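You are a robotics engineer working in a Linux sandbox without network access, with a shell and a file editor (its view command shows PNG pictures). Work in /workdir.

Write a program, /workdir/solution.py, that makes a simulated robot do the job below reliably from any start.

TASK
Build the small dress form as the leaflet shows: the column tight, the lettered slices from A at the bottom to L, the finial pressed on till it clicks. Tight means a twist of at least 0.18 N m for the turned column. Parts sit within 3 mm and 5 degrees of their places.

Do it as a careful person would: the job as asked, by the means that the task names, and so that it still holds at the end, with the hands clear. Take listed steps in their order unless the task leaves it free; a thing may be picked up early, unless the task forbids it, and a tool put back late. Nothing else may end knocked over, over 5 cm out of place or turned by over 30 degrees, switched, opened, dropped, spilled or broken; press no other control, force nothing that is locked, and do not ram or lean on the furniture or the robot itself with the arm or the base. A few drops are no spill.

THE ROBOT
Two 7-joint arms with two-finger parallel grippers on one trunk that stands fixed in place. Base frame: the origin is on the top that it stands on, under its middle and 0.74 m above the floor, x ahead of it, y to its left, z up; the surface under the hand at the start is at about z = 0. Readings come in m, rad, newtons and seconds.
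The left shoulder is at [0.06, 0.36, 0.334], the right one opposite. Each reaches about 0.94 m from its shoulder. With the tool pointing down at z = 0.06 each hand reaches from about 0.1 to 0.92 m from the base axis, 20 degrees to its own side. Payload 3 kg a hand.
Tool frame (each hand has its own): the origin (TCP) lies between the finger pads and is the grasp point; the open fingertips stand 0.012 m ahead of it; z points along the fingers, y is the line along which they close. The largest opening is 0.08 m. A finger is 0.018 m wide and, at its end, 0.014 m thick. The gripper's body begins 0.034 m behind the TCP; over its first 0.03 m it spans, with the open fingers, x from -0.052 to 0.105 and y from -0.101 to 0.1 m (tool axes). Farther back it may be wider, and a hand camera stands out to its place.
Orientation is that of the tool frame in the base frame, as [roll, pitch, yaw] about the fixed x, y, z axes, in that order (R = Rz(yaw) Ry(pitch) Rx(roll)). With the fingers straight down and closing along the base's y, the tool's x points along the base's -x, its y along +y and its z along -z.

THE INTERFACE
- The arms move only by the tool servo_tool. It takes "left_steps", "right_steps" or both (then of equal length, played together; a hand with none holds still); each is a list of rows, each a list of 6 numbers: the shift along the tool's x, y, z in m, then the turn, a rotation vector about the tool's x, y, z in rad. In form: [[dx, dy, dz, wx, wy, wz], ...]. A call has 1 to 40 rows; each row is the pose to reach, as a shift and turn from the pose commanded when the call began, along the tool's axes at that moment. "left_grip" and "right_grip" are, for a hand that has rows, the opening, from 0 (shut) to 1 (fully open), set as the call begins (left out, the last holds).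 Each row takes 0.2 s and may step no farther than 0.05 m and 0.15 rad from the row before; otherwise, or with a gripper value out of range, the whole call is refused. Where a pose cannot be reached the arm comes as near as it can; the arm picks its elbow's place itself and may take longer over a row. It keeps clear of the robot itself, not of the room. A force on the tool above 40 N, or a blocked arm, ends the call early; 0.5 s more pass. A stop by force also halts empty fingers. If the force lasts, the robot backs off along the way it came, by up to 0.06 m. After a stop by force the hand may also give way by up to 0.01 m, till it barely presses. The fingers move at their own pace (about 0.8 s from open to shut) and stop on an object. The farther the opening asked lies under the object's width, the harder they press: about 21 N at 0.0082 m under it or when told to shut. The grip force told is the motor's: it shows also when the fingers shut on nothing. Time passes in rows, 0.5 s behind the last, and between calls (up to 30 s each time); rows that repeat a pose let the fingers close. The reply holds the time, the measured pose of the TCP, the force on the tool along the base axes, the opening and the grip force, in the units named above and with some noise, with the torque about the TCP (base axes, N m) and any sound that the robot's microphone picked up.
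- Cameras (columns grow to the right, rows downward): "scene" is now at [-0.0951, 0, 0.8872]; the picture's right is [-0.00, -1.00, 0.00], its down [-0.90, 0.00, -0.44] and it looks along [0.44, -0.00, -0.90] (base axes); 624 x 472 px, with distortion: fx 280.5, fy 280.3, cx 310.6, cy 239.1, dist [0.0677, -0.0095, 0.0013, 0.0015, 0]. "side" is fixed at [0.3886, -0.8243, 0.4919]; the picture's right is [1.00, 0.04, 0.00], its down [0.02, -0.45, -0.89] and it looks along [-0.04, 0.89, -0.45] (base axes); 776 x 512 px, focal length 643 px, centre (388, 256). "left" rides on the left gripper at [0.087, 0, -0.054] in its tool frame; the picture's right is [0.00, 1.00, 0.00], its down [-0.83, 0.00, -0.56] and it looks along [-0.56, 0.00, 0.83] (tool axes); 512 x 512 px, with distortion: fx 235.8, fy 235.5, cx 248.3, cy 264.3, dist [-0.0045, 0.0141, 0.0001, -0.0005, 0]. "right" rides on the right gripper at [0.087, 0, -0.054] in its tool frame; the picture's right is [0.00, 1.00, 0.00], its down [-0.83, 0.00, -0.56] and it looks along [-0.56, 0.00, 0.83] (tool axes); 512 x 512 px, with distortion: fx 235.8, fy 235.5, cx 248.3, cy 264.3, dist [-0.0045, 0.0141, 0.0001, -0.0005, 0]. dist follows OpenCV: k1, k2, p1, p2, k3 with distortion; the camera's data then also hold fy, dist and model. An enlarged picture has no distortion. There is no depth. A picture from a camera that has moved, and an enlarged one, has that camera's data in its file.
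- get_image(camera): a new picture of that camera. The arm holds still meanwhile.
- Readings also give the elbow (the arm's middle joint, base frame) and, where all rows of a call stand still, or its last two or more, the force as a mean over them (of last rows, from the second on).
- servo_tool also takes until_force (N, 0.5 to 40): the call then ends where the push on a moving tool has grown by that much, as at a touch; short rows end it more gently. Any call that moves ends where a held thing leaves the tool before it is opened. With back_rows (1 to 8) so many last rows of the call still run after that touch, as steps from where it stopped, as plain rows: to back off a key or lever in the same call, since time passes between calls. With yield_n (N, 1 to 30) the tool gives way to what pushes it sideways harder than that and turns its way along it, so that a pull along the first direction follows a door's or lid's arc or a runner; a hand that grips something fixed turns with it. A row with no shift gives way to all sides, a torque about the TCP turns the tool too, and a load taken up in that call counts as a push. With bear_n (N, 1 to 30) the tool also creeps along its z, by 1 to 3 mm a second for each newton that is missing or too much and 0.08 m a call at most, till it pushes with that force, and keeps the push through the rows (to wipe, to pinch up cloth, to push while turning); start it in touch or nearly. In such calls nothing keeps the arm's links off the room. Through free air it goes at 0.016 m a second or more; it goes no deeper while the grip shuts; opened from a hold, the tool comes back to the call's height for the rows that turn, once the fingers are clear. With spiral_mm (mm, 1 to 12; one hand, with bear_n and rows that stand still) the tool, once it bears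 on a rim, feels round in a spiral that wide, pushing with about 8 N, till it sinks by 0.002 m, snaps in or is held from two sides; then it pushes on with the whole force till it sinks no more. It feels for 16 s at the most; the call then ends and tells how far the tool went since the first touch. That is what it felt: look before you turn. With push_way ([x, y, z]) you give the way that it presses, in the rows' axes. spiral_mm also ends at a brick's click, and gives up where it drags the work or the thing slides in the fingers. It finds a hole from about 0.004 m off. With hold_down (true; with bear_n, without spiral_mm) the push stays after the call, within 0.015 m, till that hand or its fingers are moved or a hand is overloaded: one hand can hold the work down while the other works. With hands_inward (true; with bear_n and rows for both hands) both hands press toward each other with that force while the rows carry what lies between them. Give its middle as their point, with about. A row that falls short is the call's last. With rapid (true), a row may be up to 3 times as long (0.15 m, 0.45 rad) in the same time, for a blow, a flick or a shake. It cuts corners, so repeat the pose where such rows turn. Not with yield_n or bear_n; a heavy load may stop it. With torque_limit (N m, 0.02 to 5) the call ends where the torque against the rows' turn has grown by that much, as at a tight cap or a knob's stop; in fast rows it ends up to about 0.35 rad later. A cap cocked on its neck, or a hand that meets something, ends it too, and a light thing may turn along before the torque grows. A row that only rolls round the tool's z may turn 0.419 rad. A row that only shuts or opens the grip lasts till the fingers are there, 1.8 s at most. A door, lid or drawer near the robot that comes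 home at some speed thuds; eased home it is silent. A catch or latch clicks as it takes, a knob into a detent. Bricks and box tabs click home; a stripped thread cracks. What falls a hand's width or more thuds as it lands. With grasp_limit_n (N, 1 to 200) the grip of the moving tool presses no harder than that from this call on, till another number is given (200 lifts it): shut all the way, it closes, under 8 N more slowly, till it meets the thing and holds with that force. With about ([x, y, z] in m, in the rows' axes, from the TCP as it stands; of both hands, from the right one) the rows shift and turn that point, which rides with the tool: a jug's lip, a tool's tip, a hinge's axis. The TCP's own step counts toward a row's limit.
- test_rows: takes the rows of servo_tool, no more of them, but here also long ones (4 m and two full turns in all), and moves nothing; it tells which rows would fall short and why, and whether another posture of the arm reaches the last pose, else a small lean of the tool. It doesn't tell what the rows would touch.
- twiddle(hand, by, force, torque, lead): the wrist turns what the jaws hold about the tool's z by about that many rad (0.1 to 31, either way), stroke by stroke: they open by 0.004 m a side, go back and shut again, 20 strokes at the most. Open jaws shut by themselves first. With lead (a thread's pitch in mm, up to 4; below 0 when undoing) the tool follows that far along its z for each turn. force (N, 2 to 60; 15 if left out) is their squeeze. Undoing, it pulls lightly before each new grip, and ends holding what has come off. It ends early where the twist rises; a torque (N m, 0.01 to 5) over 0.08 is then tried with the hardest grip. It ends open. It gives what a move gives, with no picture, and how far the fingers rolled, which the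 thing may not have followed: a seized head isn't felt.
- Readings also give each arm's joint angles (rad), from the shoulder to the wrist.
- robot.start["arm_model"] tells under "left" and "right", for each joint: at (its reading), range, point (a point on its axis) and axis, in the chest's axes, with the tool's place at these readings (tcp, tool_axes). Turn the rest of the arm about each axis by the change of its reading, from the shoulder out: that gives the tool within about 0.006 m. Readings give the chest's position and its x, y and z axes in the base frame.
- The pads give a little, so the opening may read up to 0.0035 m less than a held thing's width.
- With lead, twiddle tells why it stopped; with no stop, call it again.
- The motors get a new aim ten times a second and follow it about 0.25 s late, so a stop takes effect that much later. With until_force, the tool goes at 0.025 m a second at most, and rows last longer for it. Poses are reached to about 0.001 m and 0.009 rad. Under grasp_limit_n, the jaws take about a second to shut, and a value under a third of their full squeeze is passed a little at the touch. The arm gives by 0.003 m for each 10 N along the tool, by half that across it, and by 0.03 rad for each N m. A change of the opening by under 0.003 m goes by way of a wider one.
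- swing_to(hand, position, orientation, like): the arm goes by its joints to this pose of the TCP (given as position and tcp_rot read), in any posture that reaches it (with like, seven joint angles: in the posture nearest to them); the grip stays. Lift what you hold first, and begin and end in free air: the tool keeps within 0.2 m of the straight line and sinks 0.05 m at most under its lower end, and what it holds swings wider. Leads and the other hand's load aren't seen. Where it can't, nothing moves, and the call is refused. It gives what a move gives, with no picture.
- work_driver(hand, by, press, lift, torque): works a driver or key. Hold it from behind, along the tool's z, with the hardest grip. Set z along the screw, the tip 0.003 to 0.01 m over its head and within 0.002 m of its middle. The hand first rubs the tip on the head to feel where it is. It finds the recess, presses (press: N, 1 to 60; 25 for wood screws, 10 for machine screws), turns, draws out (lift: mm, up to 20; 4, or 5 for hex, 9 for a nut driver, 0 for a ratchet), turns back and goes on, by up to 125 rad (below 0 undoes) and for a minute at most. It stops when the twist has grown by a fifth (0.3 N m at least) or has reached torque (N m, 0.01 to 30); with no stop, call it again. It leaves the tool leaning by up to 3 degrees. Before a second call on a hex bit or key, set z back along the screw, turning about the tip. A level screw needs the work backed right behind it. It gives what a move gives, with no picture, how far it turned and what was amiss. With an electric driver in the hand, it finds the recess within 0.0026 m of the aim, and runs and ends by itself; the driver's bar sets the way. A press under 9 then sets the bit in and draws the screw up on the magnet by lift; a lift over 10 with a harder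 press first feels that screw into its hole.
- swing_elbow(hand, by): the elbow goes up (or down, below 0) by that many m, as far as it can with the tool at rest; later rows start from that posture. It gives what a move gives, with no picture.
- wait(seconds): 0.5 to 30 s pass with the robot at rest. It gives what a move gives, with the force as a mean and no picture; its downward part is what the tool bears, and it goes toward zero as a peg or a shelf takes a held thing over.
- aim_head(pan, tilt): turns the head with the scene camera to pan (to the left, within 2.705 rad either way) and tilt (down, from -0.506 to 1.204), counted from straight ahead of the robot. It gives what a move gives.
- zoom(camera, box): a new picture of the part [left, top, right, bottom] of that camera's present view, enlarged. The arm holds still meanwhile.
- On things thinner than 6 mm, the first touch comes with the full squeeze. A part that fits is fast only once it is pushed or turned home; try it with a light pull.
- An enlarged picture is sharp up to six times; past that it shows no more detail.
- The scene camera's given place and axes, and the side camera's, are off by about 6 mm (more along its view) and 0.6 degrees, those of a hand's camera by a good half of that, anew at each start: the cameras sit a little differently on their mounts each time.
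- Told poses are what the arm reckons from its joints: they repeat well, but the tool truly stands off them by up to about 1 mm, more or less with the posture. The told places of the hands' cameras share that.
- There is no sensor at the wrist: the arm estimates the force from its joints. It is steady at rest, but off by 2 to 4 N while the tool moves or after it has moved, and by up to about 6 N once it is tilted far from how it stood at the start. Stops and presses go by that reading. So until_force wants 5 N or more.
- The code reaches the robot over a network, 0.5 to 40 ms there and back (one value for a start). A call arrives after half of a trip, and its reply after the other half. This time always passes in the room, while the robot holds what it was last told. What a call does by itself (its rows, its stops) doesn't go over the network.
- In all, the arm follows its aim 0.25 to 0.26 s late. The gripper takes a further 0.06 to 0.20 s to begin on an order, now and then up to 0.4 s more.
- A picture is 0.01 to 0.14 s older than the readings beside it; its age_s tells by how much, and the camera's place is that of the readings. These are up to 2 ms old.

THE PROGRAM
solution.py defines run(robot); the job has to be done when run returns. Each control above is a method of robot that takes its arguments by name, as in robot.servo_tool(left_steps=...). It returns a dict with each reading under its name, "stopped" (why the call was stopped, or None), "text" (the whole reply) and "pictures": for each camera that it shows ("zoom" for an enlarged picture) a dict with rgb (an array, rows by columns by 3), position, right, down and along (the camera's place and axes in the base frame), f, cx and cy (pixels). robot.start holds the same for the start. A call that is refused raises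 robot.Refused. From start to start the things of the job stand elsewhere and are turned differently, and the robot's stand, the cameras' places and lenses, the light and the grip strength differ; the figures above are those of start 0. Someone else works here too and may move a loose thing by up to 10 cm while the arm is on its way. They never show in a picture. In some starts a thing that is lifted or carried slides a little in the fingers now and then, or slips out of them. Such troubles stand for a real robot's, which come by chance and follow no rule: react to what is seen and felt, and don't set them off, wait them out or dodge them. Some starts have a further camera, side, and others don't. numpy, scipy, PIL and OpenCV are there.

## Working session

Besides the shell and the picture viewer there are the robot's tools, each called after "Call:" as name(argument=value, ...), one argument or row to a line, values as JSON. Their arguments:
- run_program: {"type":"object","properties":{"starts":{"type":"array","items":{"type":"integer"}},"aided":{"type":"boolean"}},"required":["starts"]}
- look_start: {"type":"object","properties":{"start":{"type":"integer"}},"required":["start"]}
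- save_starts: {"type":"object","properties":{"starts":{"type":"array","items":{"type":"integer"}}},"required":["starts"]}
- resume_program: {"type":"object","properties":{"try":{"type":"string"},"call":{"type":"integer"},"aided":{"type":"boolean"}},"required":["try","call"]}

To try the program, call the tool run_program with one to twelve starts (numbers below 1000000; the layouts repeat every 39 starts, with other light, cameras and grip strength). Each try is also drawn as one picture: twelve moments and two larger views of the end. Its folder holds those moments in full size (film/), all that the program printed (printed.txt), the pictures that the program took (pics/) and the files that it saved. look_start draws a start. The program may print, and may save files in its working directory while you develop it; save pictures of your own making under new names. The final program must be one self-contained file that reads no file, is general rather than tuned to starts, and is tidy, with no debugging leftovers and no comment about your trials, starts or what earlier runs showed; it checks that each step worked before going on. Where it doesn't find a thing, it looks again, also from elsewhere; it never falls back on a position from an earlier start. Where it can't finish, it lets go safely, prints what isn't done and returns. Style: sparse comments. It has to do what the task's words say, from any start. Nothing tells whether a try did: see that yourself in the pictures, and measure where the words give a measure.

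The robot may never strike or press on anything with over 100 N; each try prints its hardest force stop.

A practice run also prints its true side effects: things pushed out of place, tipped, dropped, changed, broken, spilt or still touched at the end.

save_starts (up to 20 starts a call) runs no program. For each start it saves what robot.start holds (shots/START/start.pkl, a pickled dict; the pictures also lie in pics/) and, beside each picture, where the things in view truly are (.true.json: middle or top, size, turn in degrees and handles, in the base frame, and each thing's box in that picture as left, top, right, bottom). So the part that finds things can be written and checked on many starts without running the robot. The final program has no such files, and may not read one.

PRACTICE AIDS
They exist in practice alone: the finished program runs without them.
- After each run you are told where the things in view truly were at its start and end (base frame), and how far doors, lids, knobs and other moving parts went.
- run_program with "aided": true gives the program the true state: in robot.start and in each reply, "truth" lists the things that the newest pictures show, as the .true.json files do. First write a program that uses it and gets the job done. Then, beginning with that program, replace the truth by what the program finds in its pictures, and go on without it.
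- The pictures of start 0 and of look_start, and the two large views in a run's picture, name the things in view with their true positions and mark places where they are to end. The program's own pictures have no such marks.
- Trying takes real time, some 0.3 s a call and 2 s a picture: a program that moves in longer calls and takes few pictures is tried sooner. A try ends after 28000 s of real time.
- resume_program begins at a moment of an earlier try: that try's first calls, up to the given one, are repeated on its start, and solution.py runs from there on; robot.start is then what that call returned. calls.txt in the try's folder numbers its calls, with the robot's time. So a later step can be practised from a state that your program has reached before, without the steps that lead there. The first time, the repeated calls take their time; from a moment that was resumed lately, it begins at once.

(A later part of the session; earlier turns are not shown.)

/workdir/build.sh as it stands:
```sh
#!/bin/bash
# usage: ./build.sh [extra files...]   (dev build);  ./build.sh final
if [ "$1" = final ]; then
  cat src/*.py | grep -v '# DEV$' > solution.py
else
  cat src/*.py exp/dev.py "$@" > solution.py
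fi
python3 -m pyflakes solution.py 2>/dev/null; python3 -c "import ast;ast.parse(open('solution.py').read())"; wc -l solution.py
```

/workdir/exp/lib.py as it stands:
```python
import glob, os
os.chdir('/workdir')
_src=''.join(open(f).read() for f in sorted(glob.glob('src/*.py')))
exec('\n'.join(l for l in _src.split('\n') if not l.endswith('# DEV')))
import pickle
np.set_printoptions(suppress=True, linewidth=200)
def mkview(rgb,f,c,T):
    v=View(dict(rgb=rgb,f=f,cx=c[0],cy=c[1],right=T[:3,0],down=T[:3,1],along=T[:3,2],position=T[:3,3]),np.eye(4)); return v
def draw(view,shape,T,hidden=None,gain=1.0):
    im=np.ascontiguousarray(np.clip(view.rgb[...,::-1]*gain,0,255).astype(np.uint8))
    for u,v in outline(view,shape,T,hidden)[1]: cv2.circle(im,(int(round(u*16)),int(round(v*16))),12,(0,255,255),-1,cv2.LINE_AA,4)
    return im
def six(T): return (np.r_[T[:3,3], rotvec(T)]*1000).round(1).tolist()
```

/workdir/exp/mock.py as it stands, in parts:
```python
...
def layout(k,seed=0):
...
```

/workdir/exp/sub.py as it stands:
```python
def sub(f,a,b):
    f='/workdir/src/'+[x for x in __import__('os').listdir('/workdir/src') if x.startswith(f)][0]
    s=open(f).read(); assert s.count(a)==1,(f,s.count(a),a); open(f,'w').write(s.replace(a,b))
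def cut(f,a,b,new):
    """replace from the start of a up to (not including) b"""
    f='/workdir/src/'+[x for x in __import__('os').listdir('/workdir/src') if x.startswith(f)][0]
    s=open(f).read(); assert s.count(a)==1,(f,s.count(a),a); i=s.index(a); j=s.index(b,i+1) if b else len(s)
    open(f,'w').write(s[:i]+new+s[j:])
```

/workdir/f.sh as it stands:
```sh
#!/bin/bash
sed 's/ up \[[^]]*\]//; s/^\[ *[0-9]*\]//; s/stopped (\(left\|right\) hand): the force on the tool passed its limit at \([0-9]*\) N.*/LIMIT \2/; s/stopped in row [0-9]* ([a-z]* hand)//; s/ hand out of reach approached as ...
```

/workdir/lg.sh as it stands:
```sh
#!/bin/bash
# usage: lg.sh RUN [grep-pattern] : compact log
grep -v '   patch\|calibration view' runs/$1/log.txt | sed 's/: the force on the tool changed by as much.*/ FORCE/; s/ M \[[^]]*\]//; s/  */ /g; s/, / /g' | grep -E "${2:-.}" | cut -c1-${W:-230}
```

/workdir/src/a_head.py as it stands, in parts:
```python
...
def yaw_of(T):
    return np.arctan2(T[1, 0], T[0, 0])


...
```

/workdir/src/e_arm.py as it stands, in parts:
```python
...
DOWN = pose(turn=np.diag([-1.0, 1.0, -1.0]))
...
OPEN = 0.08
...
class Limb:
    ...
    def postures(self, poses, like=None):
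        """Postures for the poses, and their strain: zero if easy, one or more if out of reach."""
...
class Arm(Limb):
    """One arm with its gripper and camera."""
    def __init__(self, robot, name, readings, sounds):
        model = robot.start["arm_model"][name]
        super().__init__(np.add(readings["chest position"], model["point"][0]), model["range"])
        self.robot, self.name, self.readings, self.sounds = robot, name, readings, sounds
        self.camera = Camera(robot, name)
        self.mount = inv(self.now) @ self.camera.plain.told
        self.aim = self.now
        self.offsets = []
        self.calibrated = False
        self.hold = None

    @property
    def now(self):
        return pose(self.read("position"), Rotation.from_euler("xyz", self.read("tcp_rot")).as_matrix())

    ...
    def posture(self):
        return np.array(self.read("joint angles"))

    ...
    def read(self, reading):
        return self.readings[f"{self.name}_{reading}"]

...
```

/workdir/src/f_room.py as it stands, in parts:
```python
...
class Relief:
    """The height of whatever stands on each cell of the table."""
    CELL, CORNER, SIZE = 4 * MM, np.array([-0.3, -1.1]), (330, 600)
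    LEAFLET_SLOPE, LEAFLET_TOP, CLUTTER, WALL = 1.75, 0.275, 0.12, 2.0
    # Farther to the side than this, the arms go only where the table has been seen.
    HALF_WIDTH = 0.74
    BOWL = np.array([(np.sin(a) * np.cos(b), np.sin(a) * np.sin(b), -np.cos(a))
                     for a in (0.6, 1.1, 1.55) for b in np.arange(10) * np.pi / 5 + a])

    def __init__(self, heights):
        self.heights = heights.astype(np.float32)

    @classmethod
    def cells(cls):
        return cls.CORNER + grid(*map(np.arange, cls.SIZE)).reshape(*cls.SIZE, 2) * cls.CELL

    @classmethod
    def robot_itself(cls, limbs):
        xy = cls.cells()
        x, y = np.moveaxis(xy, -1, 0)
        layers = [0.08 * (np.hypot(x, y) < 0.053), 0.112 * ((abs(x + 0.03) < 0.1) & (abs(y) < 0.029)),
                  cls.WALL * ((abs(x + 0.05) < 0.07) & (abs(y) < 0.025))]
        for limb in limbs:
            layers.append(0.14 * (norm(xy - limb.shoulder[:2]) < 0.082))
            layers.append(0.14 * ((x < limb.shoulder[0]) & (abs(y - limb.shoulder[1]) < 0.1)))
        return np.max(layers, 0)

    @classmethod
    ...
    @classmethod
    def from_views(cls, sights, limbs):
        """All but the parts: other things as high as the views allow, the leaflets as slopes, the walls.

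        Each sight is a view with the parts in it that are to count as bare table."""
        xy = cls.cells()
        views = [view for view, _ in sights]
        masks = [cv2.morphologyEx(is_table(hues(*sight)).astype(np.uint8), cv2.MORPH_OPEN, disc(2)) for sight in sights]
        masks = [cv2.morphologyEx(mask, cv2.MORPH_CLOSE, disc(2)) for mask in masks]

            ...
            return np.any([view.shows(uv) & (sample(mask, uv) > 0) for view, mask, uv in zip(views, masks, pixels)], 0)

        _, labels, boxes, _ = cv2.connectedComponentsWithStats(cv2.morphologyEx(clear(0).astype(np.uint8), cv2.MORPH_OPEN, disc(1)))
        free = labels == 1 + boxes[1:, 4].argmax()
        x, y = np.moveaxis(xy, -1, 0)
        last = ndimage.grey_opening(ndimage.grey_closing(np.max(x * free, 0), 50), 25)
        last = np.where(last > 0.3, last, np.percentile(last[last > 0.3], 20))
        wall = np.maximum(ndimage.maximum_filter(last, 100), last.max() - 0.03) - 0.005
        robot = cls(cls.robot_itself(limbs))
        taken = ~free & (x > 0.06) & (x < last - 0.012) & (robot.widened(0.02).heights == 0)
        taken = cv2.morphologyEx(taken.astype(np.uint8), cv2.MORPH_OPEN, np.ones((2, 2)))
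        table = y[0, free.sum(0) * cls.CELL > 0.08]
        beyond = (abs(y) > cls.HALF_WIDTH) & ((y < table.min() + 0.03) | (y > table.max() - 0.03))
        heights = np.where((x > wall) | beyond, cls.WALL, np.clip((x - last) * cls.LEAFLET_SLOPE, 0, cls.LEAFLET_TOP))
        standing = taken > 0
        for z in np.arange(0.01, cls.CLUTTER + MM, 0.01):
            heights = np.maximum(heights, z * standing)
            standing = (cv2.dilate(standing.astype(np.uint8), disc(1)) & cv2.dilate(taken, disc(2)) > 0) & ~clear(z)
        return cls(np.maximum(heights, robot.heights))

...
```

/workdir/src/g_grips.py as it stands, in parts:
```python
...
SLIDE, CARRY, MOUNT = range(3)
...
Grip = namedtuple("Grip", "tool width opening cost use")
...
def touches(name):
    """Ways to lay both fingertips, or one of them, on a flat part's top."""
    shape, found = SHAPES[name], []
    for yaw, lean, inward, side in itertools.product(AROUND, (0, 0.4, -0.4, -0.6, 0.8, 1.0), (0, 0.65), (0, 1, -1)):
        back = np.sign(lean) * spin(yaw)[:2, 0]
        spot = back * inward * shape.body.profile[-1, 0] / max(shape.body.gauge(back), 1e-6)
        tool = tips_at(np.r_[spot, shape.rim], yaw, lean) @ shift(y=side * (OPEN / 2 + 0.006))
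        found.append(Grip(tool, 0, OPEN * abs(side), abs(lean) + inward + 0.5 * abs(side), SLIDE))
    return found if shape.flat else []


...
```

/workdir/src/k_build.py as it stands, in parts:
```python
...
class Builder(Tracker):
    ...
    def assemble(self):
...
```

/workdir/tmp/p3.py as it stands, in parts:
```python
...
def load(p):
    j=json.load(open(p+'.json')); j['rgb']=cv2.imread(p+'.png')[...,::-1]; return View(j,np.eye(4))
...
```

View /workdir/tmp/m.png

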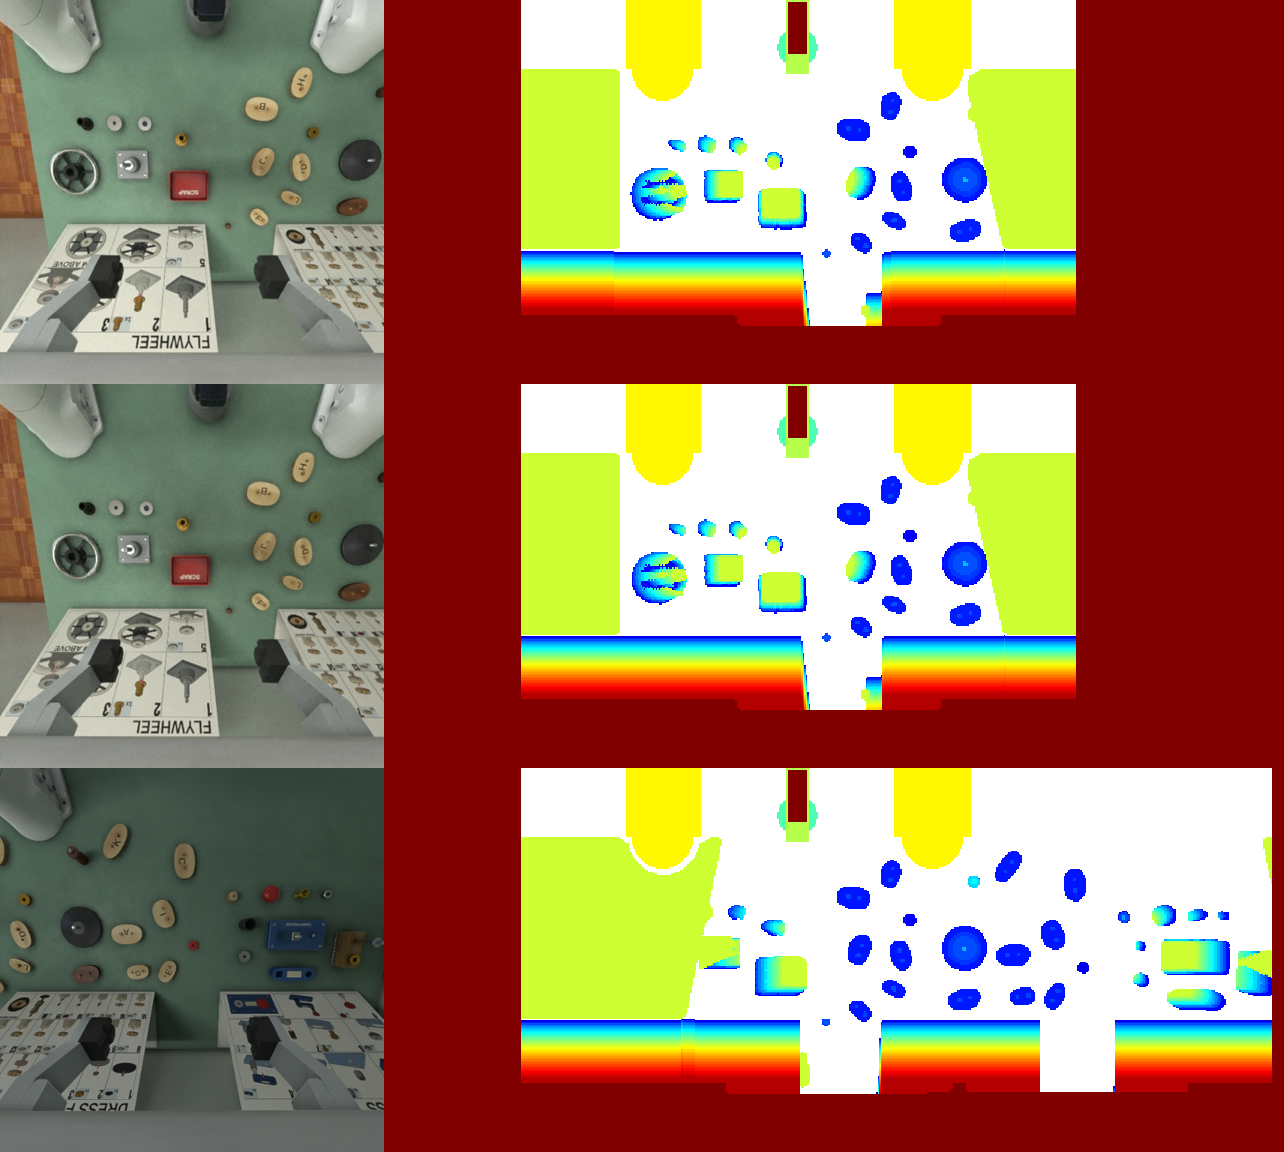

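```bash
cd /workdir && W=400 ./lg.sh 017_start6 | ./f.sh 170 | head -14; python3 - <<'E'
import pickle,glob,numpy as np
L=[];Rr=[]
for k in range(39):
    s=pickle.load(open(f'shots/{k}/start.pkl','rb'))
    print(k,np.round(s['left_position'],2),np.round(s['right_position'],2),np.round(s['left_joint angles'][:3],1),np.round(s['right_joint angles'][:3],1),s['head pan, tilt'])
E
ls shots
```

```text
 1.2 l [68.5 779.2 360.9] yaw 0.00 gap 80.0 F [-1.2 -0.3 -3.8]
 2.2 r [654.5 4.0 359.3] yaw -0.00 gap 80.0 F [-0.4 -0.2 -1.7]
 5.6 r swing [419.5 -49.2 440.2] yaw -0.00 gap 80.0 F [-0.6 -0.3 -0.6]
 11.1 r swing [419.5 -534.1 404.4] yaw -0.45 gap 80.0 F [0.1 0.0 -1.0]
 13.9 r swing [419.7 -51.2 439.6] yaw -0.00 gap 80.0 F [-1.1 -1.7 -0.1]
 found {'L': 0.84 'F': 0.8 'finial': 0.75 'H': 0.79 'B': 0.77 'collar': 0.75 'J': 0.77 'D': 0.8 'foot': 0.68 'hip': 0.74}
 16.7 r swing [328.4 149.8 237.0] yaw 0.54 gap 80.0 F [-0.4 -0.5 0.3]
 18.2 r swing [362.5 170.0 76.6] yaw 0.54 gap 80.0 F [-0.5 -0.3 -0.9]
 20.6 r swing [352.2 208.4 76.5] yaw 1.84 gap 80.0 F [-1.1 -1.1 -1.3]
 23.3 r swing [362.5 170.6 76.7] yaw 3.14 gap 80.0 F [0.1 0.5 -1.4]
 calibrated right J [0. 0. 0. 0. 0. 0.] inf
 missing J
 24.6 r [362.8 169.7 159.6] yaw 3.13 gap 80.0 F [-0.3 -0.3 -2.0]
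 28.9 r swing [192.3 126.3 237.8] yaw 0.75 gap 80.0 F [-0.5 0.3 -0.9]
0 [0.66 0.15 0.29] [ 0.48 -0.3   0.28] [0.2 0.3 0.1] [ 0.1 -0.3  0.1] [0.0, 1.11]
1 [0.49 0.28 0.34] [ 0.53 -0.2   0.33] [ 0.1 -0.3  0.1] [ 0.2 -0.2  0.1] [0.164, 1.134]
2 [0.51 0.36 0.3 ] [ 0.55 -0.13  0.28] [-0.  -0.2  0. ] [0.4 0.  0.1] [0.321, 1.14]
3 [0.58 0.27 0.24] [ 0.54 -0.3   0.33] [0.1 0.1 0.1] [ 0.  -0.2  0.1] [0.325, 1.016]
4 [0.58 0.37 0.24] [ 0.65 -0.23  0.32] [-0.  0. -0.] [0.1 0.2 0.1] [0.134, 1.086]
5 [ 0.55 -0.01  0.27] [ 0.42 -0.43  0.33] [0.6 0.3 0.1] [-0.2 -0.6  0. ] [-0.124, 1.131]
6 [0.07 0.78 0.27] [0.65 0.   0.3 ] [-1.6 -0.3  0. ] [0.5 0.5 0.1] [0.599, 0.991]
7 [0.62 0.11 0.26] [ 0.53 -0.37  0.25] [0.3 0.3 0.1] [-0.  -0.1  0. ] [-0.049, 1.15]
8 [0.62 0.02 0.27] [ 0.45 -0.35  0.31] [0.5 0.4 0.1] [ 0.  -0.5  0. ] [0.021, 1.133]
9 [0.56 0.08 0.33] [ 0.45 -0.34  0.25] [0.4 0.1 0.1] [ 0.  -0.4  0. ] [-0.089, 1.127]
10 [0.59 0.18 0.3 ] [ 0.55 -0.26  0.26] [0.2 0.1 0.1] [ 0.1 -0.   0.1] [0.194, 1.189]
11 [0.58 0.08 0.32] [ 0.49 -0.36  0.3 ] [0.4 0.1 0.1] [-0.  -0.3  0. ] [0.031, 1.159]
12 [ 0.6  -0.06  0.3 ] [ 0.47 -0.52  0.31] [0.6 0.5 0.1] [-0.4 -0.3  0. ] [-0.227, 1.103]
13 [0.6  0.02 0.34] [ 0.42 -0.43  0.33] [0.5 0.2 0.1] [-0.2 -0.6  0. ] [-0.122, 1.143]
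14 [0.53 0.08 0.33] [ 0.5  -0.43  0.3 ] [0.4 0.  0.1] [-0.2 -0.3  0. ] [-0.019, 1.15]
15 [0.52 0.2  0.34] [ 0.57 -0.37  0.26] [ 0.2 -0.2  0.1] [-0. -0.  0.] [-0.007, 1.117]
16 [ 0.64 -0.02  0.31] [ 0.35 -0.4   0.32] [0.5 0.5 0.1] [ 0.  -0.9 -0.1] [-0.244, 1.115]
17 [0.56 0.24 0.33] [ 0.54 -0.27  0.32] [ 0.2 -0.1  0.1] [ 0.1 -0.2  0.1] [-0.031, 1.129]
18 [ 0.58 -0.02  0.32] [ 0.48 -0.38  0.32] [0.6 0.3 0.1] [-0.1 -0.4  0. ] [0.03, 1.11]
19 [0.67 0.02 0.25] [ 0.51 -0.48  0.33] [0.5 0.5 0. ] [-0.3 -0.2  0. ] [0.106, 1.129]
20 [0.65 0.04 0.31] [ 0.49 -0.44  0.28] [ 0.5  0.4 -0. ] [-0.2 -0.3  0. ] [0.003, 1.121]
21 [0.19 0.76 0.25] [0.48 0.08 0.27] [-1.3 -0.3  0. ] [0.7 0.2 0.1] [0.539, 1.077]
22 [0.57 0.17 0.3 ] [ 0.48 -0.29  0.28] [0.3 0.  0.1] [ 0.1 -0.3  0.1] [0.168, 1.093]
23 [0.52 0.07 0.33] [ 0.43 -0.36  0.33] [ 0.4 -0.   0.1] [ 0.  -0.6  0. ] [-0.106, 1.115]
24 [0.65 0.12 0.3 ] [ 0.52 -0.31  0.3 ] [0.3 0.3 0.1] [ 0.  -0.2  0.1] [0.068, 1.105]
25 [ 0.48 -0.03  0.35] [ 0.37 -0.47  0.32] [0.7 0.1 0.1] [-0.4 -0.7  0. ] [0.18, 1.175]
26 [0.55 0.08 0.32] [ 0.49 -0.37  0.28] [0.5 0.1 0.1] [-0.  -0.3  0. ] [-0.229, 1.175]
27 [ 0.55 -0.1   0.3 ] [ 0.37 -0.47  0.32] [0.7 0.4 0. ] [-0.4 -0.7  0. ] [-0.187, 1.147]
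28 [ 0.54 -0.01  0.25] [ 0.43 -0.49  0.24] [0.6 0.3 0.1] [-0.4 -0.3  0. ] [-0.171, 1.126]
29 [ 0.48 -0.03  0.33] [ 0.48 -0.47  0.29] [0.7 0.1 0.1] [-0.3 -0.3  0. ] [-0.122, 1.108]
30 [0.66 0.14 0.34] [ 0.45 -0.33  0.31] [0.3 0.3 0.1] [ 0.  -0.5  0. ] [-0.052, 1.187]
31 [ 0.61 -0.09  0.29] [ 0.4  -0.52  0.34] [0.6 0.6 0.1] [-0.4 -0.5  0. ] [-0.358, 1.047]
32 [0.56 0.08 0.26] [ 0.52 -0.46  0.29] [ 0.5  0.1 -0. ] [-0.2 -0.2  0. ] [-0.063, 1.164]
33 [ 0.48 -0.02  0.24] [ 0.39 -0.54  0.32] [0.7 0.2 0.1] [-0.5 -0.5  0. ] [-0.093, 1.115]
34 [0.6  0.16 0.24] [ 0.55 -0.33  0.25] [0.3 0.2 0.1] [ 0.  -0.1  0. ] [0.206, 1.154]
35 [0.66 0.01 0.33] [ 0.44 -0.39  0.33] [ 0.5  0.5 -0. ] [-0.1 -0.5  0. ] [-0.024, 1.152]
36 [0.64 0.13 0.3 ] [ 0.56 -0.32  0.34] [0.3 0.3 0.1] [ 0.  -0.1  0.1] [0.115, 1.14]
37 [0.07 0.78 0.25] [0.61 0.03 0.34] [-1.6 -0.3  0. ] [0.6 0.4 0.1] [0.66, 1.087]
38 [0.59 0.14 0.31] [ 0.59 -0.29  0.34] [0.3 0.1 0.1] [ 0.1 -0.   0. ] [0.136, 1.141]
0
1
10
11
12
13
14
15
16
17
18
19
2
20
21
22
23
24
25
26
27
28
29
3
30
31
32
33
34
35
36
37
38
39
4
5
6
7
8
9
```

```bash
cd /workdir && cp -r src old/src_ctx4 && python3 - <<'E'
exec(open('/workdir/exp/sub.py').read())
sub('f','''    # Farther to the side than this, the arms go only where the table has been seen.
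    HALF_WIDTH = 0.74
''','')
sub('f','''    @classmethod
    def unknown(cls, limbs):
        beyond = abs(cls.cells()[..., 1]) > cls.HALF_WIDTH
        return cls(np.maximum(cls.robot_itself(limbs), np.where(beyond, cls.WALL, cls.LEAFLET_TOP)))
''','''    @classmethod
    def flanks(cls, arms):
        return np.any([arm.side * cls.cells()[..., 1] > arm.flank for arm in arms], 0)

    @classmethod
    def unknown(cls, arms):
        return cls(np.maximum(cls.robot_itself(arms), np.where(cls.flanks(arms), cls.WALL, cls.LEAFLET_TOP)))
''')
sub('f','def from_views(cls, sights, limbs):','def from_views(cls, sights, arms):')
sub('f','robot = cls(cls.robot_itself(limbs))','robot = cls(cls.robot_itself(arms))')
sub('f','beyond = (abs(y) > cls.HALF_WIDTH) & (','beyond = cls.flanks(arms) & (')
sub('e','''        self.aim = self.now
        self.offsets = []
''','''        self.aim = self.now
        # Farther to the side than this, the arm goes only where the table has been seen.
        self.flank = max(abs(self.shoulder[1]) + 0.38, self.side * self.now[1, 3] + 0.2)
        self.offsets = []
''')
sub('g','''        found.append(Grip(tool, 0, OPEN * abs(side), abs(lean) + inward + 0.5 * abs(side), SLIDE))
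''','''        if lean or side:
            found.append(Grip(tool, 0, OPEN * abs(side), abs(lean) + inward + 0.5 * abs(side), SLIDE))
''')
E
./build.sh && rm runs/017_start6/survey.pkl && (time V=1 OMP_NUM_THREADS=1 python3 exp/mock.py 0 6 15 21 25 31 37 30 4) 2>&1 | tail -14
```

```text
1965 solution.py
6r FAIL hip [0.489 0.446] -76 foot [0.354 0.445] sw16 [column: the left hand was stopped on its way]x11
15r ok sw134 G l1.2/0.0* hip r6.1/0.2* A l5.2/0.0* B r6.5/0.6* neck r1.6/0.5 ring l9.4/0.6D
21 ok sw125 hip l5.1/0.0* C l3.0/0.4* F r2.3/0.2 G l1.7/0.4 K l4.1/0.8*
25r FAIL neck [0.17  0.397] 19 foot [ 0.319 -0.02 ] sw131 collar l8.0/0.4D collar r2.1/0.4 hip l5.8/0.2* A r9.2/0.8D A r7.8/0.8D B l6.2/0.4* D l1.9/0.4 H l3.4/0.5 LOOK [neck: no hand can get at neck]x11
31r FAIL finial [ 0.325 -0.607] -43 foot [ 0.381 -0.171] sw110 collar r7.6/0.8D hip r5.7/0.2* B r1.6/0.4 F r2.4/0.0 H r2.6/0.8 J r6.0/0.0D L r1.6/0.0 LOOK [finial: no hand can get at finial]x11
37 FAIL hip [0.491 0.452] -63 foot [0.342 0.43 ] sw14 K l2.4/0.8* A l0.4/0.0* [column: the left hand was stopped on its way]x11
30r ok sw118 L r0.5/0.0* hip l5.7/0.2* B r4.7/0.8* C r2.0/0.5 finial l2.3/0.5
4r ok sw123 D r0.1/0.0* hip l5.6/0.2* G l2.1/0.2 H r6.6/0.4D neck l2.4/0.9

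real	1m59.497s
user	3m15.697s
sys	0m5.543s
```

```bash
cd /workdir && cat exp/dbg.py && cat > exp/dbg6.py <<'E'
import sys; sys.path.insert(0,'/workdir/exp')
from mock import *
import traceback
b=layout(int(sys.argv[1]))[0]
oe=Arm.expect
def expect(self,reply,goal):
    try: oe(self,reply,goal)
    except Trouble:
        traceback.print_stack(limit=4); print(self.posture.round(2),goal[:3,3].round(3),yaw_of(goal@DOWN),yaw_of(self.now@DOWN),self.postures([goal],self.posture),self.postures([goal]),self.ranges); sys.exit()
Arm.expect=expect
orl=Arm.roll
def roll(self,by,*a,**k):
    r=orl(self,by,*a,**k); print('roll',by,r,self.posture.round(2)); return r
Arm.roll=roll
b.assemble()
E
python3 exp/dbg6.py 6
```

```text
import sys; sys.path.insert(0,'/workdir/exp')
from mock import *
import traceback
old=B.step
def step(self,name):
    try: Builder.step(self,name)
    except Trouble as t:
        tb=traceback.extract_tb(t.__traceback__)
        print(name,t,[(f.name,f.line[:50]) for f in tb[3:-1]])
        f=t.__traceback__
        while f.tb_next: f=f.tb_next
        L=f.tb_frame.f_locals
        a=L.get('arm',L.get('self'))
        if 'goal' in L:
            g=L['goal']; print('   now',a.now[:3,3].round(3),round(tilt_of(a.now@DOWN),2),a.posture.round(2),'goal',g[:3,3].round(3),round(tilt_of(g@DOWN),2),a.postures([g])[0].round(2),a.hold and a.hold.name)
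            if 'stops_over' in L: print('   stops',len(L['stops_over'](a.now,a.posture)),len(L['stops_over'](g,None)))
        raise
B.step=step
for k in sys.argv[2:]: print(one((int(k),int(sys.argv[1]))))
[-0.28 -0.31  0.    2.99  0.    0.45  1.41] [0.354 0.445 0.124] 1.6974971488574138 1.6974971488574138 (array([[-0.28289715, -0.23539821,  0.        ,  3.00687   ,  0.        ,  0.38044953,  1.4146    ]]), array([inf])) (array([[-0.76437299, -0.2777951 ,  0.61026624,  3.00509326,  0.41835426,  0.39722704,  1.13607078]]), array([0.4555815])) [[-2.86234  2.86234]
 [-1.72788  1.72788]
 [-2.86234  2.86234]
 [ 0.10472  3.03687]
 [-2.86234  2.86234]
 [-0.57596  3.12414]
 [-3.64774  2.07694]]  File "<string>", line 1147, in travel
  File "<string>", line 1141, in move
  File "<string>", line 752, in go
  File "/workdir/exp/dbg6.py", line 9, in expect
    traceback.print_stack(limit=4); print(self.posture.round(2),goal[:3,3].round(3),yaw_of(goal@DOWN),yaw_of(self.now@DOWN),self.postures([goal],self.posture),self.postures([goal]),self.ranges); sys.exit()
```

Call:
run_program(
  starts=[6,15,21,25,31,37,2,5,7,8],
  aided=true,
)

```text
start 6: the program ran to its end; ended at 746 s after 703 calls; force stops 0; side effects: none; picture: runs/018_start6/film.png
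truly, at the start (base frame, m): form foot middle [0.354, 0.446, 0.022], turned -95.0 degrees; column collar middle [0.279, 0.3, 0.005], turned 86.0 degrees; hip plate middle [0.49, 0.446, 0.011], turned -76.0 degrees; form slice middle [0.373, 0.576, 0.01], turned -87.0 degrees; form slice middle [0.221, 0.15, 0.01], turned -98.0 degrees; form slice middle [0.184, 0.74, 0.01], turned 1.0 degrees; form slice middle [0.373, 0.276, 0.01], turned -165.0 degrees; form slice middle [0.481, 0.688, 0.01], turned 153.0 degrees; form slice middle [0.521, 0.169, 0.01], turned 48.0 degrees; form slice middle [0.483, 0.601, 0.01], turned 98.0 degrees; form slice middle [0.157, 0.249, 0.01], turned -13.0 degrees; form slice middle [0.318, 0.681, 0.01], turned 19.0 degrees; form slice middle [0.359, 0.166, 0.01], turned -21.0 degrees; form slice middle [0.137, 0.562, 0.01], turned 146.0 degrees; form slice middle [0.463, 0.257, 0.011], turned -114.0 degrees; form neck middle [0.272, 0.871, 0.019], turned -86.0 degrees
truly, at the end (base frame, m): form foot middle [0.355, 0.446, 0.022], turned -92.0 degrees; column collar middle [0.355, 0.446, 0.027], turned 127.0 degrees; hip plate middle [0.203, 0.657, 0.026], turned 36.0 degrees; form slice middle [0.214, 0.636, 0.028], turned 37.0 degrees; form slice middle [0.224, 0.624, 0.028], turned 40.0 degrees; form slice middle [0.233, 0.613, 0.027], turned 40.0 degrees; form slice middle [0.226, 0.766, 0.01], turned -90.0 degrees; form slice middle [0.481, 0.688, 0.01], turned 153.0 degrees; form slice middle [0.521, 0.169, 0.01], turned 48.0 degrees; form slice middle [0.483, 0.601, 0.01], turned 98.0 degrees; form slice middle [0.157, 0.249, 0.01], turned -13.0 degrees; form slice middle [0.318, 0.681, 0.01], turned 19.0 degrees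; form slice middle [0.359, 0.166, 0.01], turned -21.0 degrees; form slice middle [0.137, 0.562, 0.01], turned 146.0 degrees; form slice middle [0.463, 0.257, 0.011], turned -114.0 degrees; form neck middle [0.272, 0.871, 0.019], turned -86.0 degrees
T: C is not seen where it was put
T: no hand can get at hip
T: no hand can get at hip
T: no hand can get at hip
T: no hand can get at hip
T: no hand can get at hip
T: no hand can get at hip
T: no hand can get at hip
T: no hand can get at hip
T: no hand can get at hip
T: no hand can get at hip
T: no hand can get at hip
Stopped: no hand can get at hip.
Not done: hip, A, B, C, D, E, F, G, H, I, J, K, L, neck, ring, finial
real 1443 cpu 270

start 15: the program ran to its end; ended at 704 s after 594 calls; force stops 0; side effects: none; picture: runs/018_start15/film.png
truly, at the start (base frame, m): form foot middle [0.391, 0.04, 0.022], turned -91.0 degrees; column collar middle [0.251, 0.396, 0.005], turned 145.0 degrees; hip plate middle [0.497, 0.037, 0.011], turned -90.0 degrees; form slice middle [0.385, 0.186, 0.01], turned -3.0 degrees; form slice middle [0.11, -0.164, 0.01], turned -18.0 degrees; form slice middle [0.269, 0.249, 0.01], turned -108.0 degrees; form slice middle [0.317, -0.094, 0.01], turned -56.0 degrees; form slice middle [0.475, 0.289, 0.01], turned -1.0 degrees; form slice middle [0.409, -0.139, 0.01], turned 83.0 degrees; form slice middle [0.474, 0.154, 0.01], turned -106.0 degrees; form slice middle [0.208, -0.15, 0.01], turned 94.0 degrees; form slice middle [0.356, 0.375, 0.01], turned -11.0 degrees; form slice middle [0.329, -0.25, 0.01], turned -136.0 degrees; form slice middle [0.224, 0.051, 0.01], turned -25.0 degrees; form slice middle [0.487, -0.16, 0.011], turned 91.0 degrees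; form neck middle [0.163, 0.276, 0.019], turned 126.0 degrees
truly, at the end (base frame, m): form foot middle [0.391, 0.04, 0.022], turned -89.0 degrees; column collar middle [0.391, 0.04, 0.027], turned -89.0 degrees; hip plate middle [0.39, 0.041, 0.092], turned 0.0 degrees; form slice middle [0.39, 0.041, 0.106], turned 0.0 degrees; form slice middle [0.39, 0.042, 0.119], turned 0.0 degrees; form slice middle [0.39, 0.041, 0.132], turned 0.0 degrees; form slice middle [0.391, 0.04, 0.145], turned 0.0 degrees; form slice middle [0.391, 0.039, 0.158], turned 0.0 degrees; form slice middle [0.391, 0.038, 0.171], turned 0.0 degrees; form slice middle [0.391, 0.038, 0.184], turned 0.0 degrees; form slice middle [0.391, 0.037, 0.197], turned 0.0 degrees; form slice middle [0.391, 0.034, 0.21], turned 0.0 degrees; form slice middle [0.391, 0.037, 0.223], turned -1.0 degrees; form slice middle [0.391, 0.04, 0.236], turned -1.0 degrees; form slice middle [0.39, 0.041, 0.25], turned -1.0 degrees; form neck middle [0.39, 0.04, 0.271], turned -151.0 degrees
T: H has moved or fallen
The dress form is built.
real 1064 cpu 56

start 21: the program ran to its end; ended at 603 s after 516 calls; force stops 0; side effects: none; picture: runs/018_start21/film.png
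truly, at the start (base frame, m): form foot middle [0.366, 0.348, 0.022], turned -99.0 degrees; column collar middle [0.253, 0.366, 0.005], turned -166.0 degrees; hip plate middle [0.488, 0.264, 0.011], turned -81.0 degrees; form slice middle [0.402, 0.49, 0.01], turned -102.0 degrees; form slice middle [0.142, 0.132, 0.01], turned -19.0 degrees; form slice middle [0.155, 0.595, 0.01], turned 64.0 degrees; form slice middle [0.365, 0.218, 0.01], turned 47.0 degrees; form slice middle [0.474, 0.619, 0.01], turned -88.0 degrees; form slice middle [0.613, 0.026, 0.01], turned 70.0 degrees; form slice middle [0.485, 0.445, 0.01], turned -75.0 degrees; form slice middle [0.27, 0.117, 0.01], turned -86.0 degrees; form slice middle [0.265, 0.634, 0.01], turned 119.0 degrees; form slice middle [0.368, 0.11, 0.01], turned -55.0 degrees; form slice middle [0.175, 0.479, 0.01], turned 59.0 degrees; form slice middle [0.482, 0.123, 0.011], turned -82.0 degrees; form neck middle [0.366, 0.641, 0.019], turned -175.0 degrees
truly, at the end (base frame, m): form foot middle [0.367, 0.348, 0.022], turned -99.0 degrees; column collar middle [0.367, 0.348, 0.027], turned 169.0 degrees; hip plate middle [0.367, 0.35, 0.092], turned 0.0 degrees; form slice middle [0.367, 0.35, 0.106], turned 0.0 degrees; form slice middle [0.367, 0.351, 0.119], turned 0.0 degrees; form slice middle [0.368, 0.35, 0.132], turned -1.0 degrees; form slice middle [0.368, 0.349, 0.145], turned -1.0 degrees; form slice middle [0.368, 0.348, 0.158], turned -1.0 degrees; form slice middle [0.368, 0.347, 0.171], turned -1.0 degrees; form slice middle [0.368, 0.347, 0.184], turned -1.0 degrees; form slice middle [0.368, 0.346, 0.197], turned -1.0 degrees; form slice middle [0.368, 0.344, 0.21], turned -1.0 degrees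; form slice middle [0.368, 0.346, 0.223], turned -1.0 degrees; form slice middle [0.368, 0.349, 0.236], turned -1.0 degrees; form slice middle [0.369, 0.35, 0.25], turned 0.0 degrees; form neck middle [0.369, 0.348, 0.271], turned 142.0 degrees
The dress form is built.
real 924 cpu 48

start 25: the program ran to its end; ended at 647 s after 520 calls; force stops 0; side effects: none; picture: runs/018_start25/film.png
truly, at the start (base frame, m): form foot middle [0.32, -0.02, 0.022], turned -114.0 degrees; column collar middle [0.108, 0.003, 0.005], turned -60.0 degrees; hip plate middle [0.447, -0.036, 0.011], turned -99.0 degrees; form slice middle [0.328, 0.123, 0.01], turned -89.0 degrees; form slice middle [0.244, -0.334, 0.01], turned -92.0 degrees; form slice middle [0.237, 0.31, 0.01], turned -3.0 degrees; form slice middle [0.329, -0.169, 0.01], turned -14.0 degrees; form slice middle [0.479, 0.263, 0.01], turned -79.0 degrees; form slice middle [0.425, -0.291, 0.01], turned -60.0 degrees; form slice middle [0.41, 0.129, 0.01], turned -117.0 degrees; form slice middle [0.082, -0.08, 0.01], turned -163.0 degrees; form slice middle [0.375, 0.264, 0.01], turned 50.0 degrees; form slice middle [0.325, -0.273, 0.01], turned -87.0 degrees; form slice middle [0.185, 0.05, 0.01], turned -95.0 degrees; form slice middle [0.424, -0.163, 0.011], turned 24.0 degrees; form neck middle [0.169, 0.396, 0.019], turned -70.0 degrees
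truly, at the end (base frame, m): form foot middle [0.32, -0.02, 0.022], turned -115.0 degrees; column collar middle [0.319, -0.02, 0.027], turned -70.0 degrees; hip plate middle [0.321, -0.022, 0.092], turned -157.0 degrees; form slice middle [0.321, -0.022, 0.106], turned -157.0 degrees; form slice middle [0.321, -0.023, 0.119], turned -157.0 degrees; form slice middle [0.321, -0.022, 0.132], turned -157.0 degrees; form slice middle [0.32, -0.021, 0.145], turned -157.0 degrees; form slice middle [0.32, -0.02, 0.158], turned -158.0 degrees; form slice middle [0.32, -0.02, 0.171], turned -158.0 degrees; form slice middle [0.319, -0.02, 0.184], turned -157.0 degrees; form slice middle [0.319, -0.02, 0.197], turned -157.0 degrees; form slice middle [0.318, -0.018, 0.21], turned -157.0 degrees; form slice middle [0.319, -0.02, 0.223], turned -157.0 degrees; form slice middle [0.32, -0.022, 0.236], turned -157.0 degrees; form slice middle [0.32, -0.023, 0.25], turned -157.0 degrees; form neck middle [0.169, 0.396, 0.019], turned -70.0 degrees
T: hip has moved or fallen
T: hip has moved or fallen
T: it found no way there; nothing moved
T: the right hand was stopped on its way
T: no hand can get at neck
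T: no hand can get at neck
T: no hand can get at neck
T: no hand can get at neck
T: no hand can get at neck
T: no hand can get at neck
T: no hand can get at neck
T: no hand can get at neck
T: no hand can get at neck
T: no hand can get at neck
Stopped: no hand can get at neck.
Not done: neck, ring, finial
real 953 cpu 73

start 31: the program ran to its end; ended at 673 s after 564 calls; force stops 0; side effects: none; picture: runs/018_start31/film.png
truly, at the start (base frame, m): form foot middle [0.38, -0.172, 0.022], turned -96.0 degrees; column collar middle [0.174, -0.391, 0.005], turned -44.0 degrees; hip plate middle [0.496, -0.222, 0.011], turned -98.0 degrees; form slice middle [0.366, -0.031, 0.01], turned 67.0 degrees; form slice middle [0.297, -0.481, 0.01], turned 29.0 degrees; form slice middle [0.245, 0.029, 0.01], turned -89.0 degrees; form slice middle [0.401, -0.309, 0.01], turned -110.0 degrees; form slice middle [0.489, 0.122, 0.01], turned 52.0 degrees; form slice middle [0.6, -0.501, 0.01], turned 8.0 degrees; form slice middle [0.463, -0.067, 0.01], turned 3.0 degrees; form slice middle [0.213, -0.296, 0.01], turned 149.0 degrees; form slice middle [0.35, 0.102, 0.01], turned -14.0 degrees; form slice middle [0.411, -0.518, 0.01], turned -159.0 degrees; form slice middle [0.182, -0.14, 0.01], turned -25.0 degrees; form slice middle [0.498, -0.358, 0.011], turned -95.0 degrees; form neck middle [0.375, 0.254, 0.019], turned -164.0 degrees
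truly, at the end (base frame, m): form foot middle [0.379, -0.172, 0.022], turned -88.0 degrees; column collar middle [0.379, -0.172, 0.027], turned 63.0 degrees; hip plate middle [0.38, -0.17, 0.092], turned -45.0 degrees; form slice middle [0.38, -0.17, 0.106], turned -45.0 degrees; form slice middle [0.381, -0.17, 0.119], turned -45.0 degrees; form slice middle [0.38, -0.171, 0.132], turned -45.0 degrees; form slice middle [0.38, -0.172, 0.145], turned -45.0 degrees; form slice middle [0.379, -0.172, 0.158], turned -46.0 degrees; form slice middle [0.379, -0.173, 0.171], turned -45.0 degrees; form slice middle [0.379, -0.173, 0.184], turned -45.0 degrees; form slice middle [0.378, -0.174, 0.197], turned -45.0 degrees; form slice middle [0.376, -0.176, 0.21], turned -45.0 degrees; form slice middle [0.378, -0.173, 0.223], turned -45.0 degrees; form slice middle [0.38, -0.171, 0.236], turned -45.0 degrees; form slice middle [0.381, -0.17, 0.25], turned -45.0 degrees; form neck middle [0.38, -0.171, 0.271], turned 169.0 degrees
T: J has moved or fallen
The dress form is built.
real 1051 cpu 60

start 37: the program ran to its end; ended at 766 s after 630 calls; force stops 0; side effects: none; picture: runs/018_start37/film.png
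truly, at the start (base frame, m): form foot middle [0.342, 0.43, 0.022], turned -98.0 degrees; column collar middle [0.189, 0.665, 0.005], turned 92.0 degrees; hip plate middle [0.491, 0.452, 0.011], turned -63.0 degrees; form slice middle [0.316, 0.549, 0.01], turned -167.0 degrees; form slice middle [0.26, 0.128, 0.01], turned 59.0 degrees; form slice middle [0.281, 0.724, 0.01], turned 72.0 degrees; form slice middle [0.382, 0.258, 0.01], turned -98.0 degrees; form slice middle [0.495, 0.628, 0.01], turned 94.0 degrees; form slice middle [0.541, 0.162, 0.01], turned -180.0 degrees; form slice middle [0.421, 0.572, 0.01], turned -62.0 degrees; form slice middle [0.18, 0.28, 0.01], turned -169.0 degrees; form slice middle [0.382, 0.744, 0.01], turned -84.0 degrees; form slice middle [0.286, 0.28, 0.01], turned 32.0 degrees; form slice middle [0.169, 0.507, 0.01], turned -15.0 degrees; form slice middle [0.453, 0.284, 0.011], turned 82.0 degrees; form neck middle [0.372, 0.648, 0.019], turned 113.0 degrees
truly, at the end (base frame, m): form foot middle [0.345, 0.429, 0.022], turned -93.0 degrees; column collar middle [0.346, 0.43, 0.027], turned -60.0 degrees; hip plate middle [0.346, 0.428, 0.092], turned -157.0 degrees; form slice middle [0.346, 0.428, 0.106], turned -157.0 degrees; form slice middle [0.346, 0.428, 0.119], turned -158.0 degrees; form slice middle [0.346, 0.428, 0.132], turned -158.0 degrees; form slice middle [0.346, 0.429, 0.145], turned -158.0 degrees; form slice middle [0.345, 0.43, 0.158], turned -158.0 degrees; form slice middle [0.345, 0.431, 0.171], turned -158.0 degrees; form slice middle [0.345, 0.431, 0.184], turned -158.0 degrees; form slice middle [0.344, 0.432, 0.197], turned -158.0 degrees; form slice middle [0.344, 0.434, 0.21],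 turned -158.0 degrees; form slice middle [0.345, 0.432, 0.223], turned -158.0 degrees; form slice middle [0.346, 0.429, 0.236], turned -158.0 degrees; form slice middle [0.346, 0.429, 0.25], turned -158.0 degrees; form neck middle [0.346, 0.43, 0.271], turned 92.0 degrees
T: something is in the way under K
T: the right hand was stopped on its way
T: the left hand was stopped on its way
T: the left hand was stopped on its way
The dress form is built.
real 1174 cpu 64

start 2: the program ran to its end; ended at 579 s after 493 calls; force stops 0; side effects: none; picture: runs/018_start2/film.png
truly, at the start (base frame, m): form foot middle [0.362, 0.132, 0.022], turned 176.0 degrees; column collar middle [0.192, 0.151, 0.005], turned -28.0 degrees; hip plate middle [0.482, 0.144, 0.011], turned -110.0 degrees; form slice middle [0.362, 0.293, 0.01], turned -101.0 degrees; form slice middle [0.211, -0.147, 0.01], turned 122.0 degrees; form slice middle [0.249, 0.405, 0.01], turned -89.0 degrees; form slice middle [0.325, 0.01, 0.01], turned -155.0 degrees; form slice middle [0.467, 0.403, 0.01], turned 164.0 degrees; form slice middle [0.497, -0.148, 0.01], turned -109.0 degrees; form slice middle [0.453, 0.306, 0.01], turned 120.0 degrees; form slice middle [0.122, -0.028, 0.01], turned 77.0 degrees; form slice middle [0.362, 0.437, 0.01], turned -73.0 degrees; form slice middle [0.375, -0.109, 0.01], turned 143.0 degrees; form slice middle [0.179, 0.239, 0.01], turned 60.0 degrees; form slice middle [0.48, 0.04, 0.011], turned 107.0 degrees; form neck middle [0.201, 0.498, 0.019], turned -175.0 degrees
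truly, at the end (base frame, m): form foot middle [0.362, 0.132, 0.022], turned -180.0 degrees; column collar middle [0.363, 0.132, 0.027], turned -33.0 degrees; hip plate middle [0.363, 0.131, 0.092], turned -135.0 degrees; form slice middle [0.363, 0.13, 0.106], turned -135.0 degrees; form slice middle [0.364, 0.13, 0.119], turned -135.0 degrees; form slice middle [0.364, 0.13, 0.132], turned -135.0 degrees; form slice middle [0.363, 0.131, 0.145], turned -135.0 degrees; form slice middle [0.362, 0.132, 0.158], turned -135.0 degrees; form slice middle [0.362, 0.133, 0.171], turned -135.0 degrees; form slice middle [0.362, 0.133, 0.184], turned -136.0 degrees; form slice middle [0.361, 0.133, 0.197], turned -136.0 degrees; form slice middle [0.359, 0.135, 0.21], turned -136.0 degrees; form slice middle [0.361, 0.133, 0.223], turned -136.0 degrees; form slice middle [0.363, 0.131, 0.236], turned -136.0 degrees; form slice middle [0.364, 0.131, 0.25], turned -136.0 degrees; form neck middle [0.363, 0.132, 0.271], turned 94.0 degrees
The dress form is built.
real 925 cpu 52

start 5: the program ran to its end; ended at 639 s after 532 calls; force stops 0; side effects: none; picture: runs/018_start5/film.png
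truly, at the start (base frame, m): form foot middle [0.372, -0.043, 0.022], turned -89.0 degrees; column collar middle [0.319, 0.17, 0.005], turned 18.0 degrees; hip plate middle [0.494, -0.043, 0.011], turned 109.0 degrees; form slice middle [0.355, 0.083, 0.01], turned -4.0 degrees; form slice middle [0.255, -0.408, 0.01], turned 140.0 degrees; form slice middle [0.23, 0.179, 0.01], turned -177.0 degrees; form slice middle [0.394, -0.159, 0.01], turned 160.0 degrees; form slice middle [0.573, 0.203, 0.01], turned -79.0 degrees; form slice middle [0.561, -0.328, 0.01], turned 162.0 degrees; form slice middle [0.468, 0.085, 0.01], turned 38.0 degrees; form slice middle [0.103, -0.184, 0.01], turned -123.0 degrees; form slice middle [0.411, 0.19, 0.01], turned -97.0 degrees; form slice middle [0.321, -0.305, 0.01], turned 5.0 degrees; form slice middle [0.161, 0.035, 0.01], turned -110.0 degrees; form slice middle [0.461, -0.267, 0.011], turned 4.0 degrees; form neck middle [0.21, 0.289, 0.019], turned 57.0 degrees
truly, at the end (base frame, m): form foot middle [0.372, -0.043, 0.022], turned -87.0 degrees; column collar middle [0.372, -0.043, 0.027], turned 11.0 degrees; hip plate middle [0.371, -0.042, 0.092], turned 23.0 degrees; form slice middle [0.371, -0.042, 0.106], turned 22.0 degrees; form slice middle [0.371, -0.041, 0.119], turned 22.0 degrees; form slice middle [0.372, -0.042, 0.132], turned 23.0 degrees; form slice middle [0.372, -0.043, 0.145], turned 23.0 degrees; form slice middle [0.373, -0.044, 0.158], turned 23.0 degrees; form slice middle [0.373, -0.045, 0.171], turned 23.0 degrees; form slice middle [0.373, -0.045, 0.184], turned 23.0 degrees; form slice middle [0.374, -0.046, 0.197], turned 23.0 degrees; form slice middle [0.375, -0.048, 0.21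], turned 24.0 degrees; form slice middle [0.374, -0.046, 0.223], turned 24.0 degrees; form slice middle [0.373, -0.043, 0.236], turned 24.0 degrees; form slice middle [0.373, -0.042, 0.25], turned 24.0 degrees; form neck middle [0.373, -0.043, 0.271], turned -5.0 degrees
T: the right hand has no clear way
The dress form is built.
real 985 cpu 52

start 7: the program ran to its end; ended at 735 s after 602 calls; force stops 0; side effects: none; picture: runs/018_start7/film.png
truly, at the start (base frame, m): form foot middle [0.356, 0.003, 0.022], turned -80.0 degrees; column collar middle [0.138, 0.031, 0.005], turned 111.0 degrees; hip plate middle [0.489, 0.042, 0.011], turned -77.0 degrees; form slice middle [0.408, 0.165, 0.01], turned -96.0 degrees; form slice middle [0.273, -0.313, 0.01], turned 158.0 degrees; form slice middle [0.059, 0.159, 0.01], turned 54.0 degrees; form slice middle [0.362, -0.134, 0.01], turned -99.0 degrees; form slice middle [0.437, 0.276, 0.01], turned -41.0 degrees; form slice middle [0.474, -0.171, 0.01], turned -163.0 degrees; form slice middle [0.492, 0.157, 0.01], turned -177.0 degrees; form slice middle [0.248, -0.113, 0.01], turned 7.0 degrees; form slice middle [0.387, 0.384, 0.01], turned 168.0 degrees; form slice middle [0.458, -0.266, 0.01], turned 84.0 degrees; form slice middle [0.305, 0.161, 0.01], turned 121.0 degrees; form slice middle [0.506, -0.089, 0.011], turned 105.0 degrees; form neck middle [0.591, 0.328, 0.019], turned -117.0 degrees
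truly, at the end (base frame, m): form foot middle [0.356, 0.003, 0.022], turned -78.0 degrees; column collar middle [0.356, 0.004, 0.027], turned 138.0 degrees; hip plate middle [0.356, 0.005, 0.092], turned -22.0 degrees; form slice middle [0.356, 0.005, 0.106], turned -22.0 degrees; form slice middle [0.357, 0.006, 0.119], turned -22.0 degrees; form slice middle [0.357, 0.005, 0.132], turned -22.0 degrees; form slice middle [0.356, 0.005, 0.145], turned -22.0 degrees; form slice middle [0.355, 0.003, 0.158], turned -22.0 degrees; form slice middle [0.355, 0.003, 0.171], turned -22.0 degrees; form slice middle [0.356, 0.002, 0.184], turned -22.0 degrees; form slice middle [0.355, 0.001, 0.197], turned -22.0 degrees; form slice middle [0.354, -0.001, 0.21], turned -22.0 degrees; form slice middle [0.355, 0.001, 0.223], turned -22.0 degrees; form slice middle [0.356, 0.003, 0.236], turned -22.0 degrees; form slice middle [0.356, 0.004, 0.25], turned -22.0 degrees; form neck middle [0.356, 0.003, 0.271], turned -158.0 degrees
T: collar has moved or fallen
The dress form is built.
real 1136 cpu 61

start 8: the program ran to its end; ended at 622 s after 520 calls; force stops 0; side effects: none; picture: runs/018_start8/film.png
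truly, at the start (base frame, m): form foot middle [0.372, -0.055, 0.022], turned 83.0 degrees; column collar middle [0.207, 0.024, 0.005], turned 25.0 degrees; hip plate middle [0.491, -0.047, 0.011], turned 72.0 degrees; form slice middle [0.375, 0.067, 0.01], turned -159.0 degrees; form slice middle [0.262, -0.341, 0.01], turned -107.0 degrees; form slice middle [0.123, 0.222, 0.01], turned -10.0 degrees; form slice middle [0.376, -0.174, 0.01], turned -176.0 degrees; form slice middle [0.439, 0.217, 0.01], turned -102.0 degrees; form slice middle [0.491, -0.357, 0.01], turned -77.0 degrees; form slice middle [0.481, 0.061, 0.01], turned -97.0 degrees; form slice middle [0.224, -0.2, 0.01], turned 27.0 degrees; form slice middle [0.353, 0.204, 0.01], turned -95.0 degrees; form slice middle [0.353, -0.269, 0.01], turned 82.0 degrees; form slice middle [0.251, 0.095, 0.01], turned -180.0 degrees; form slice middle [0.491, -0.222, 0.011], turned 36.0 degrees; form neck middle [0.359, 0.318, 0.019], turned -104.0 degrees
truly, at the end (base frame, m): form foot middle [0.372, -0.055, 0.022], turned 85.0 degrees; column collar middle [0.372, -0.055, 0.027], turned 48.0 degrees; hip plate middle [0.372, -0.054, 0.092], turned 0.0 degrees; form slice middle [0.372, -0.053, 0.106], turned 0.0 degrees; form slice middle [0.372, -0.053, 0.119], turned 0.0 degrees; form slice middle [0.373, -0.053, 0.132], turned -1.0 degrees; form slice middle [0.373, -0.054, 0.145], turned -1.0 degrees; form slice middle [0.373, -0.055, 0.158], turned -1.0 degrees; form slice middle [0.373, -0.056, 0.171], turned -1.0 degrees; form slice middle [0.373, -0.056, 0.184], turned -1.0 degrees; form slice middle [0.373, -0.057, 0.197], turned -1.0 degrees; form slice middle [0.373, -0.06, 0.21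], turned -1.0 degrees; form slice middle [0.373, -0.057, 0.223], turned -1.0 degrees; form slice middle [0.373, -0.054, 0.236], turned -1.0 degrees; form slice middle [0.373, -0.053, 0.25], turned -1.0 degrees; form neck middle [0.373, -0.054, 0.271], turned -121.0 degrees
The dress form is built.
real 963 cpu 51
```

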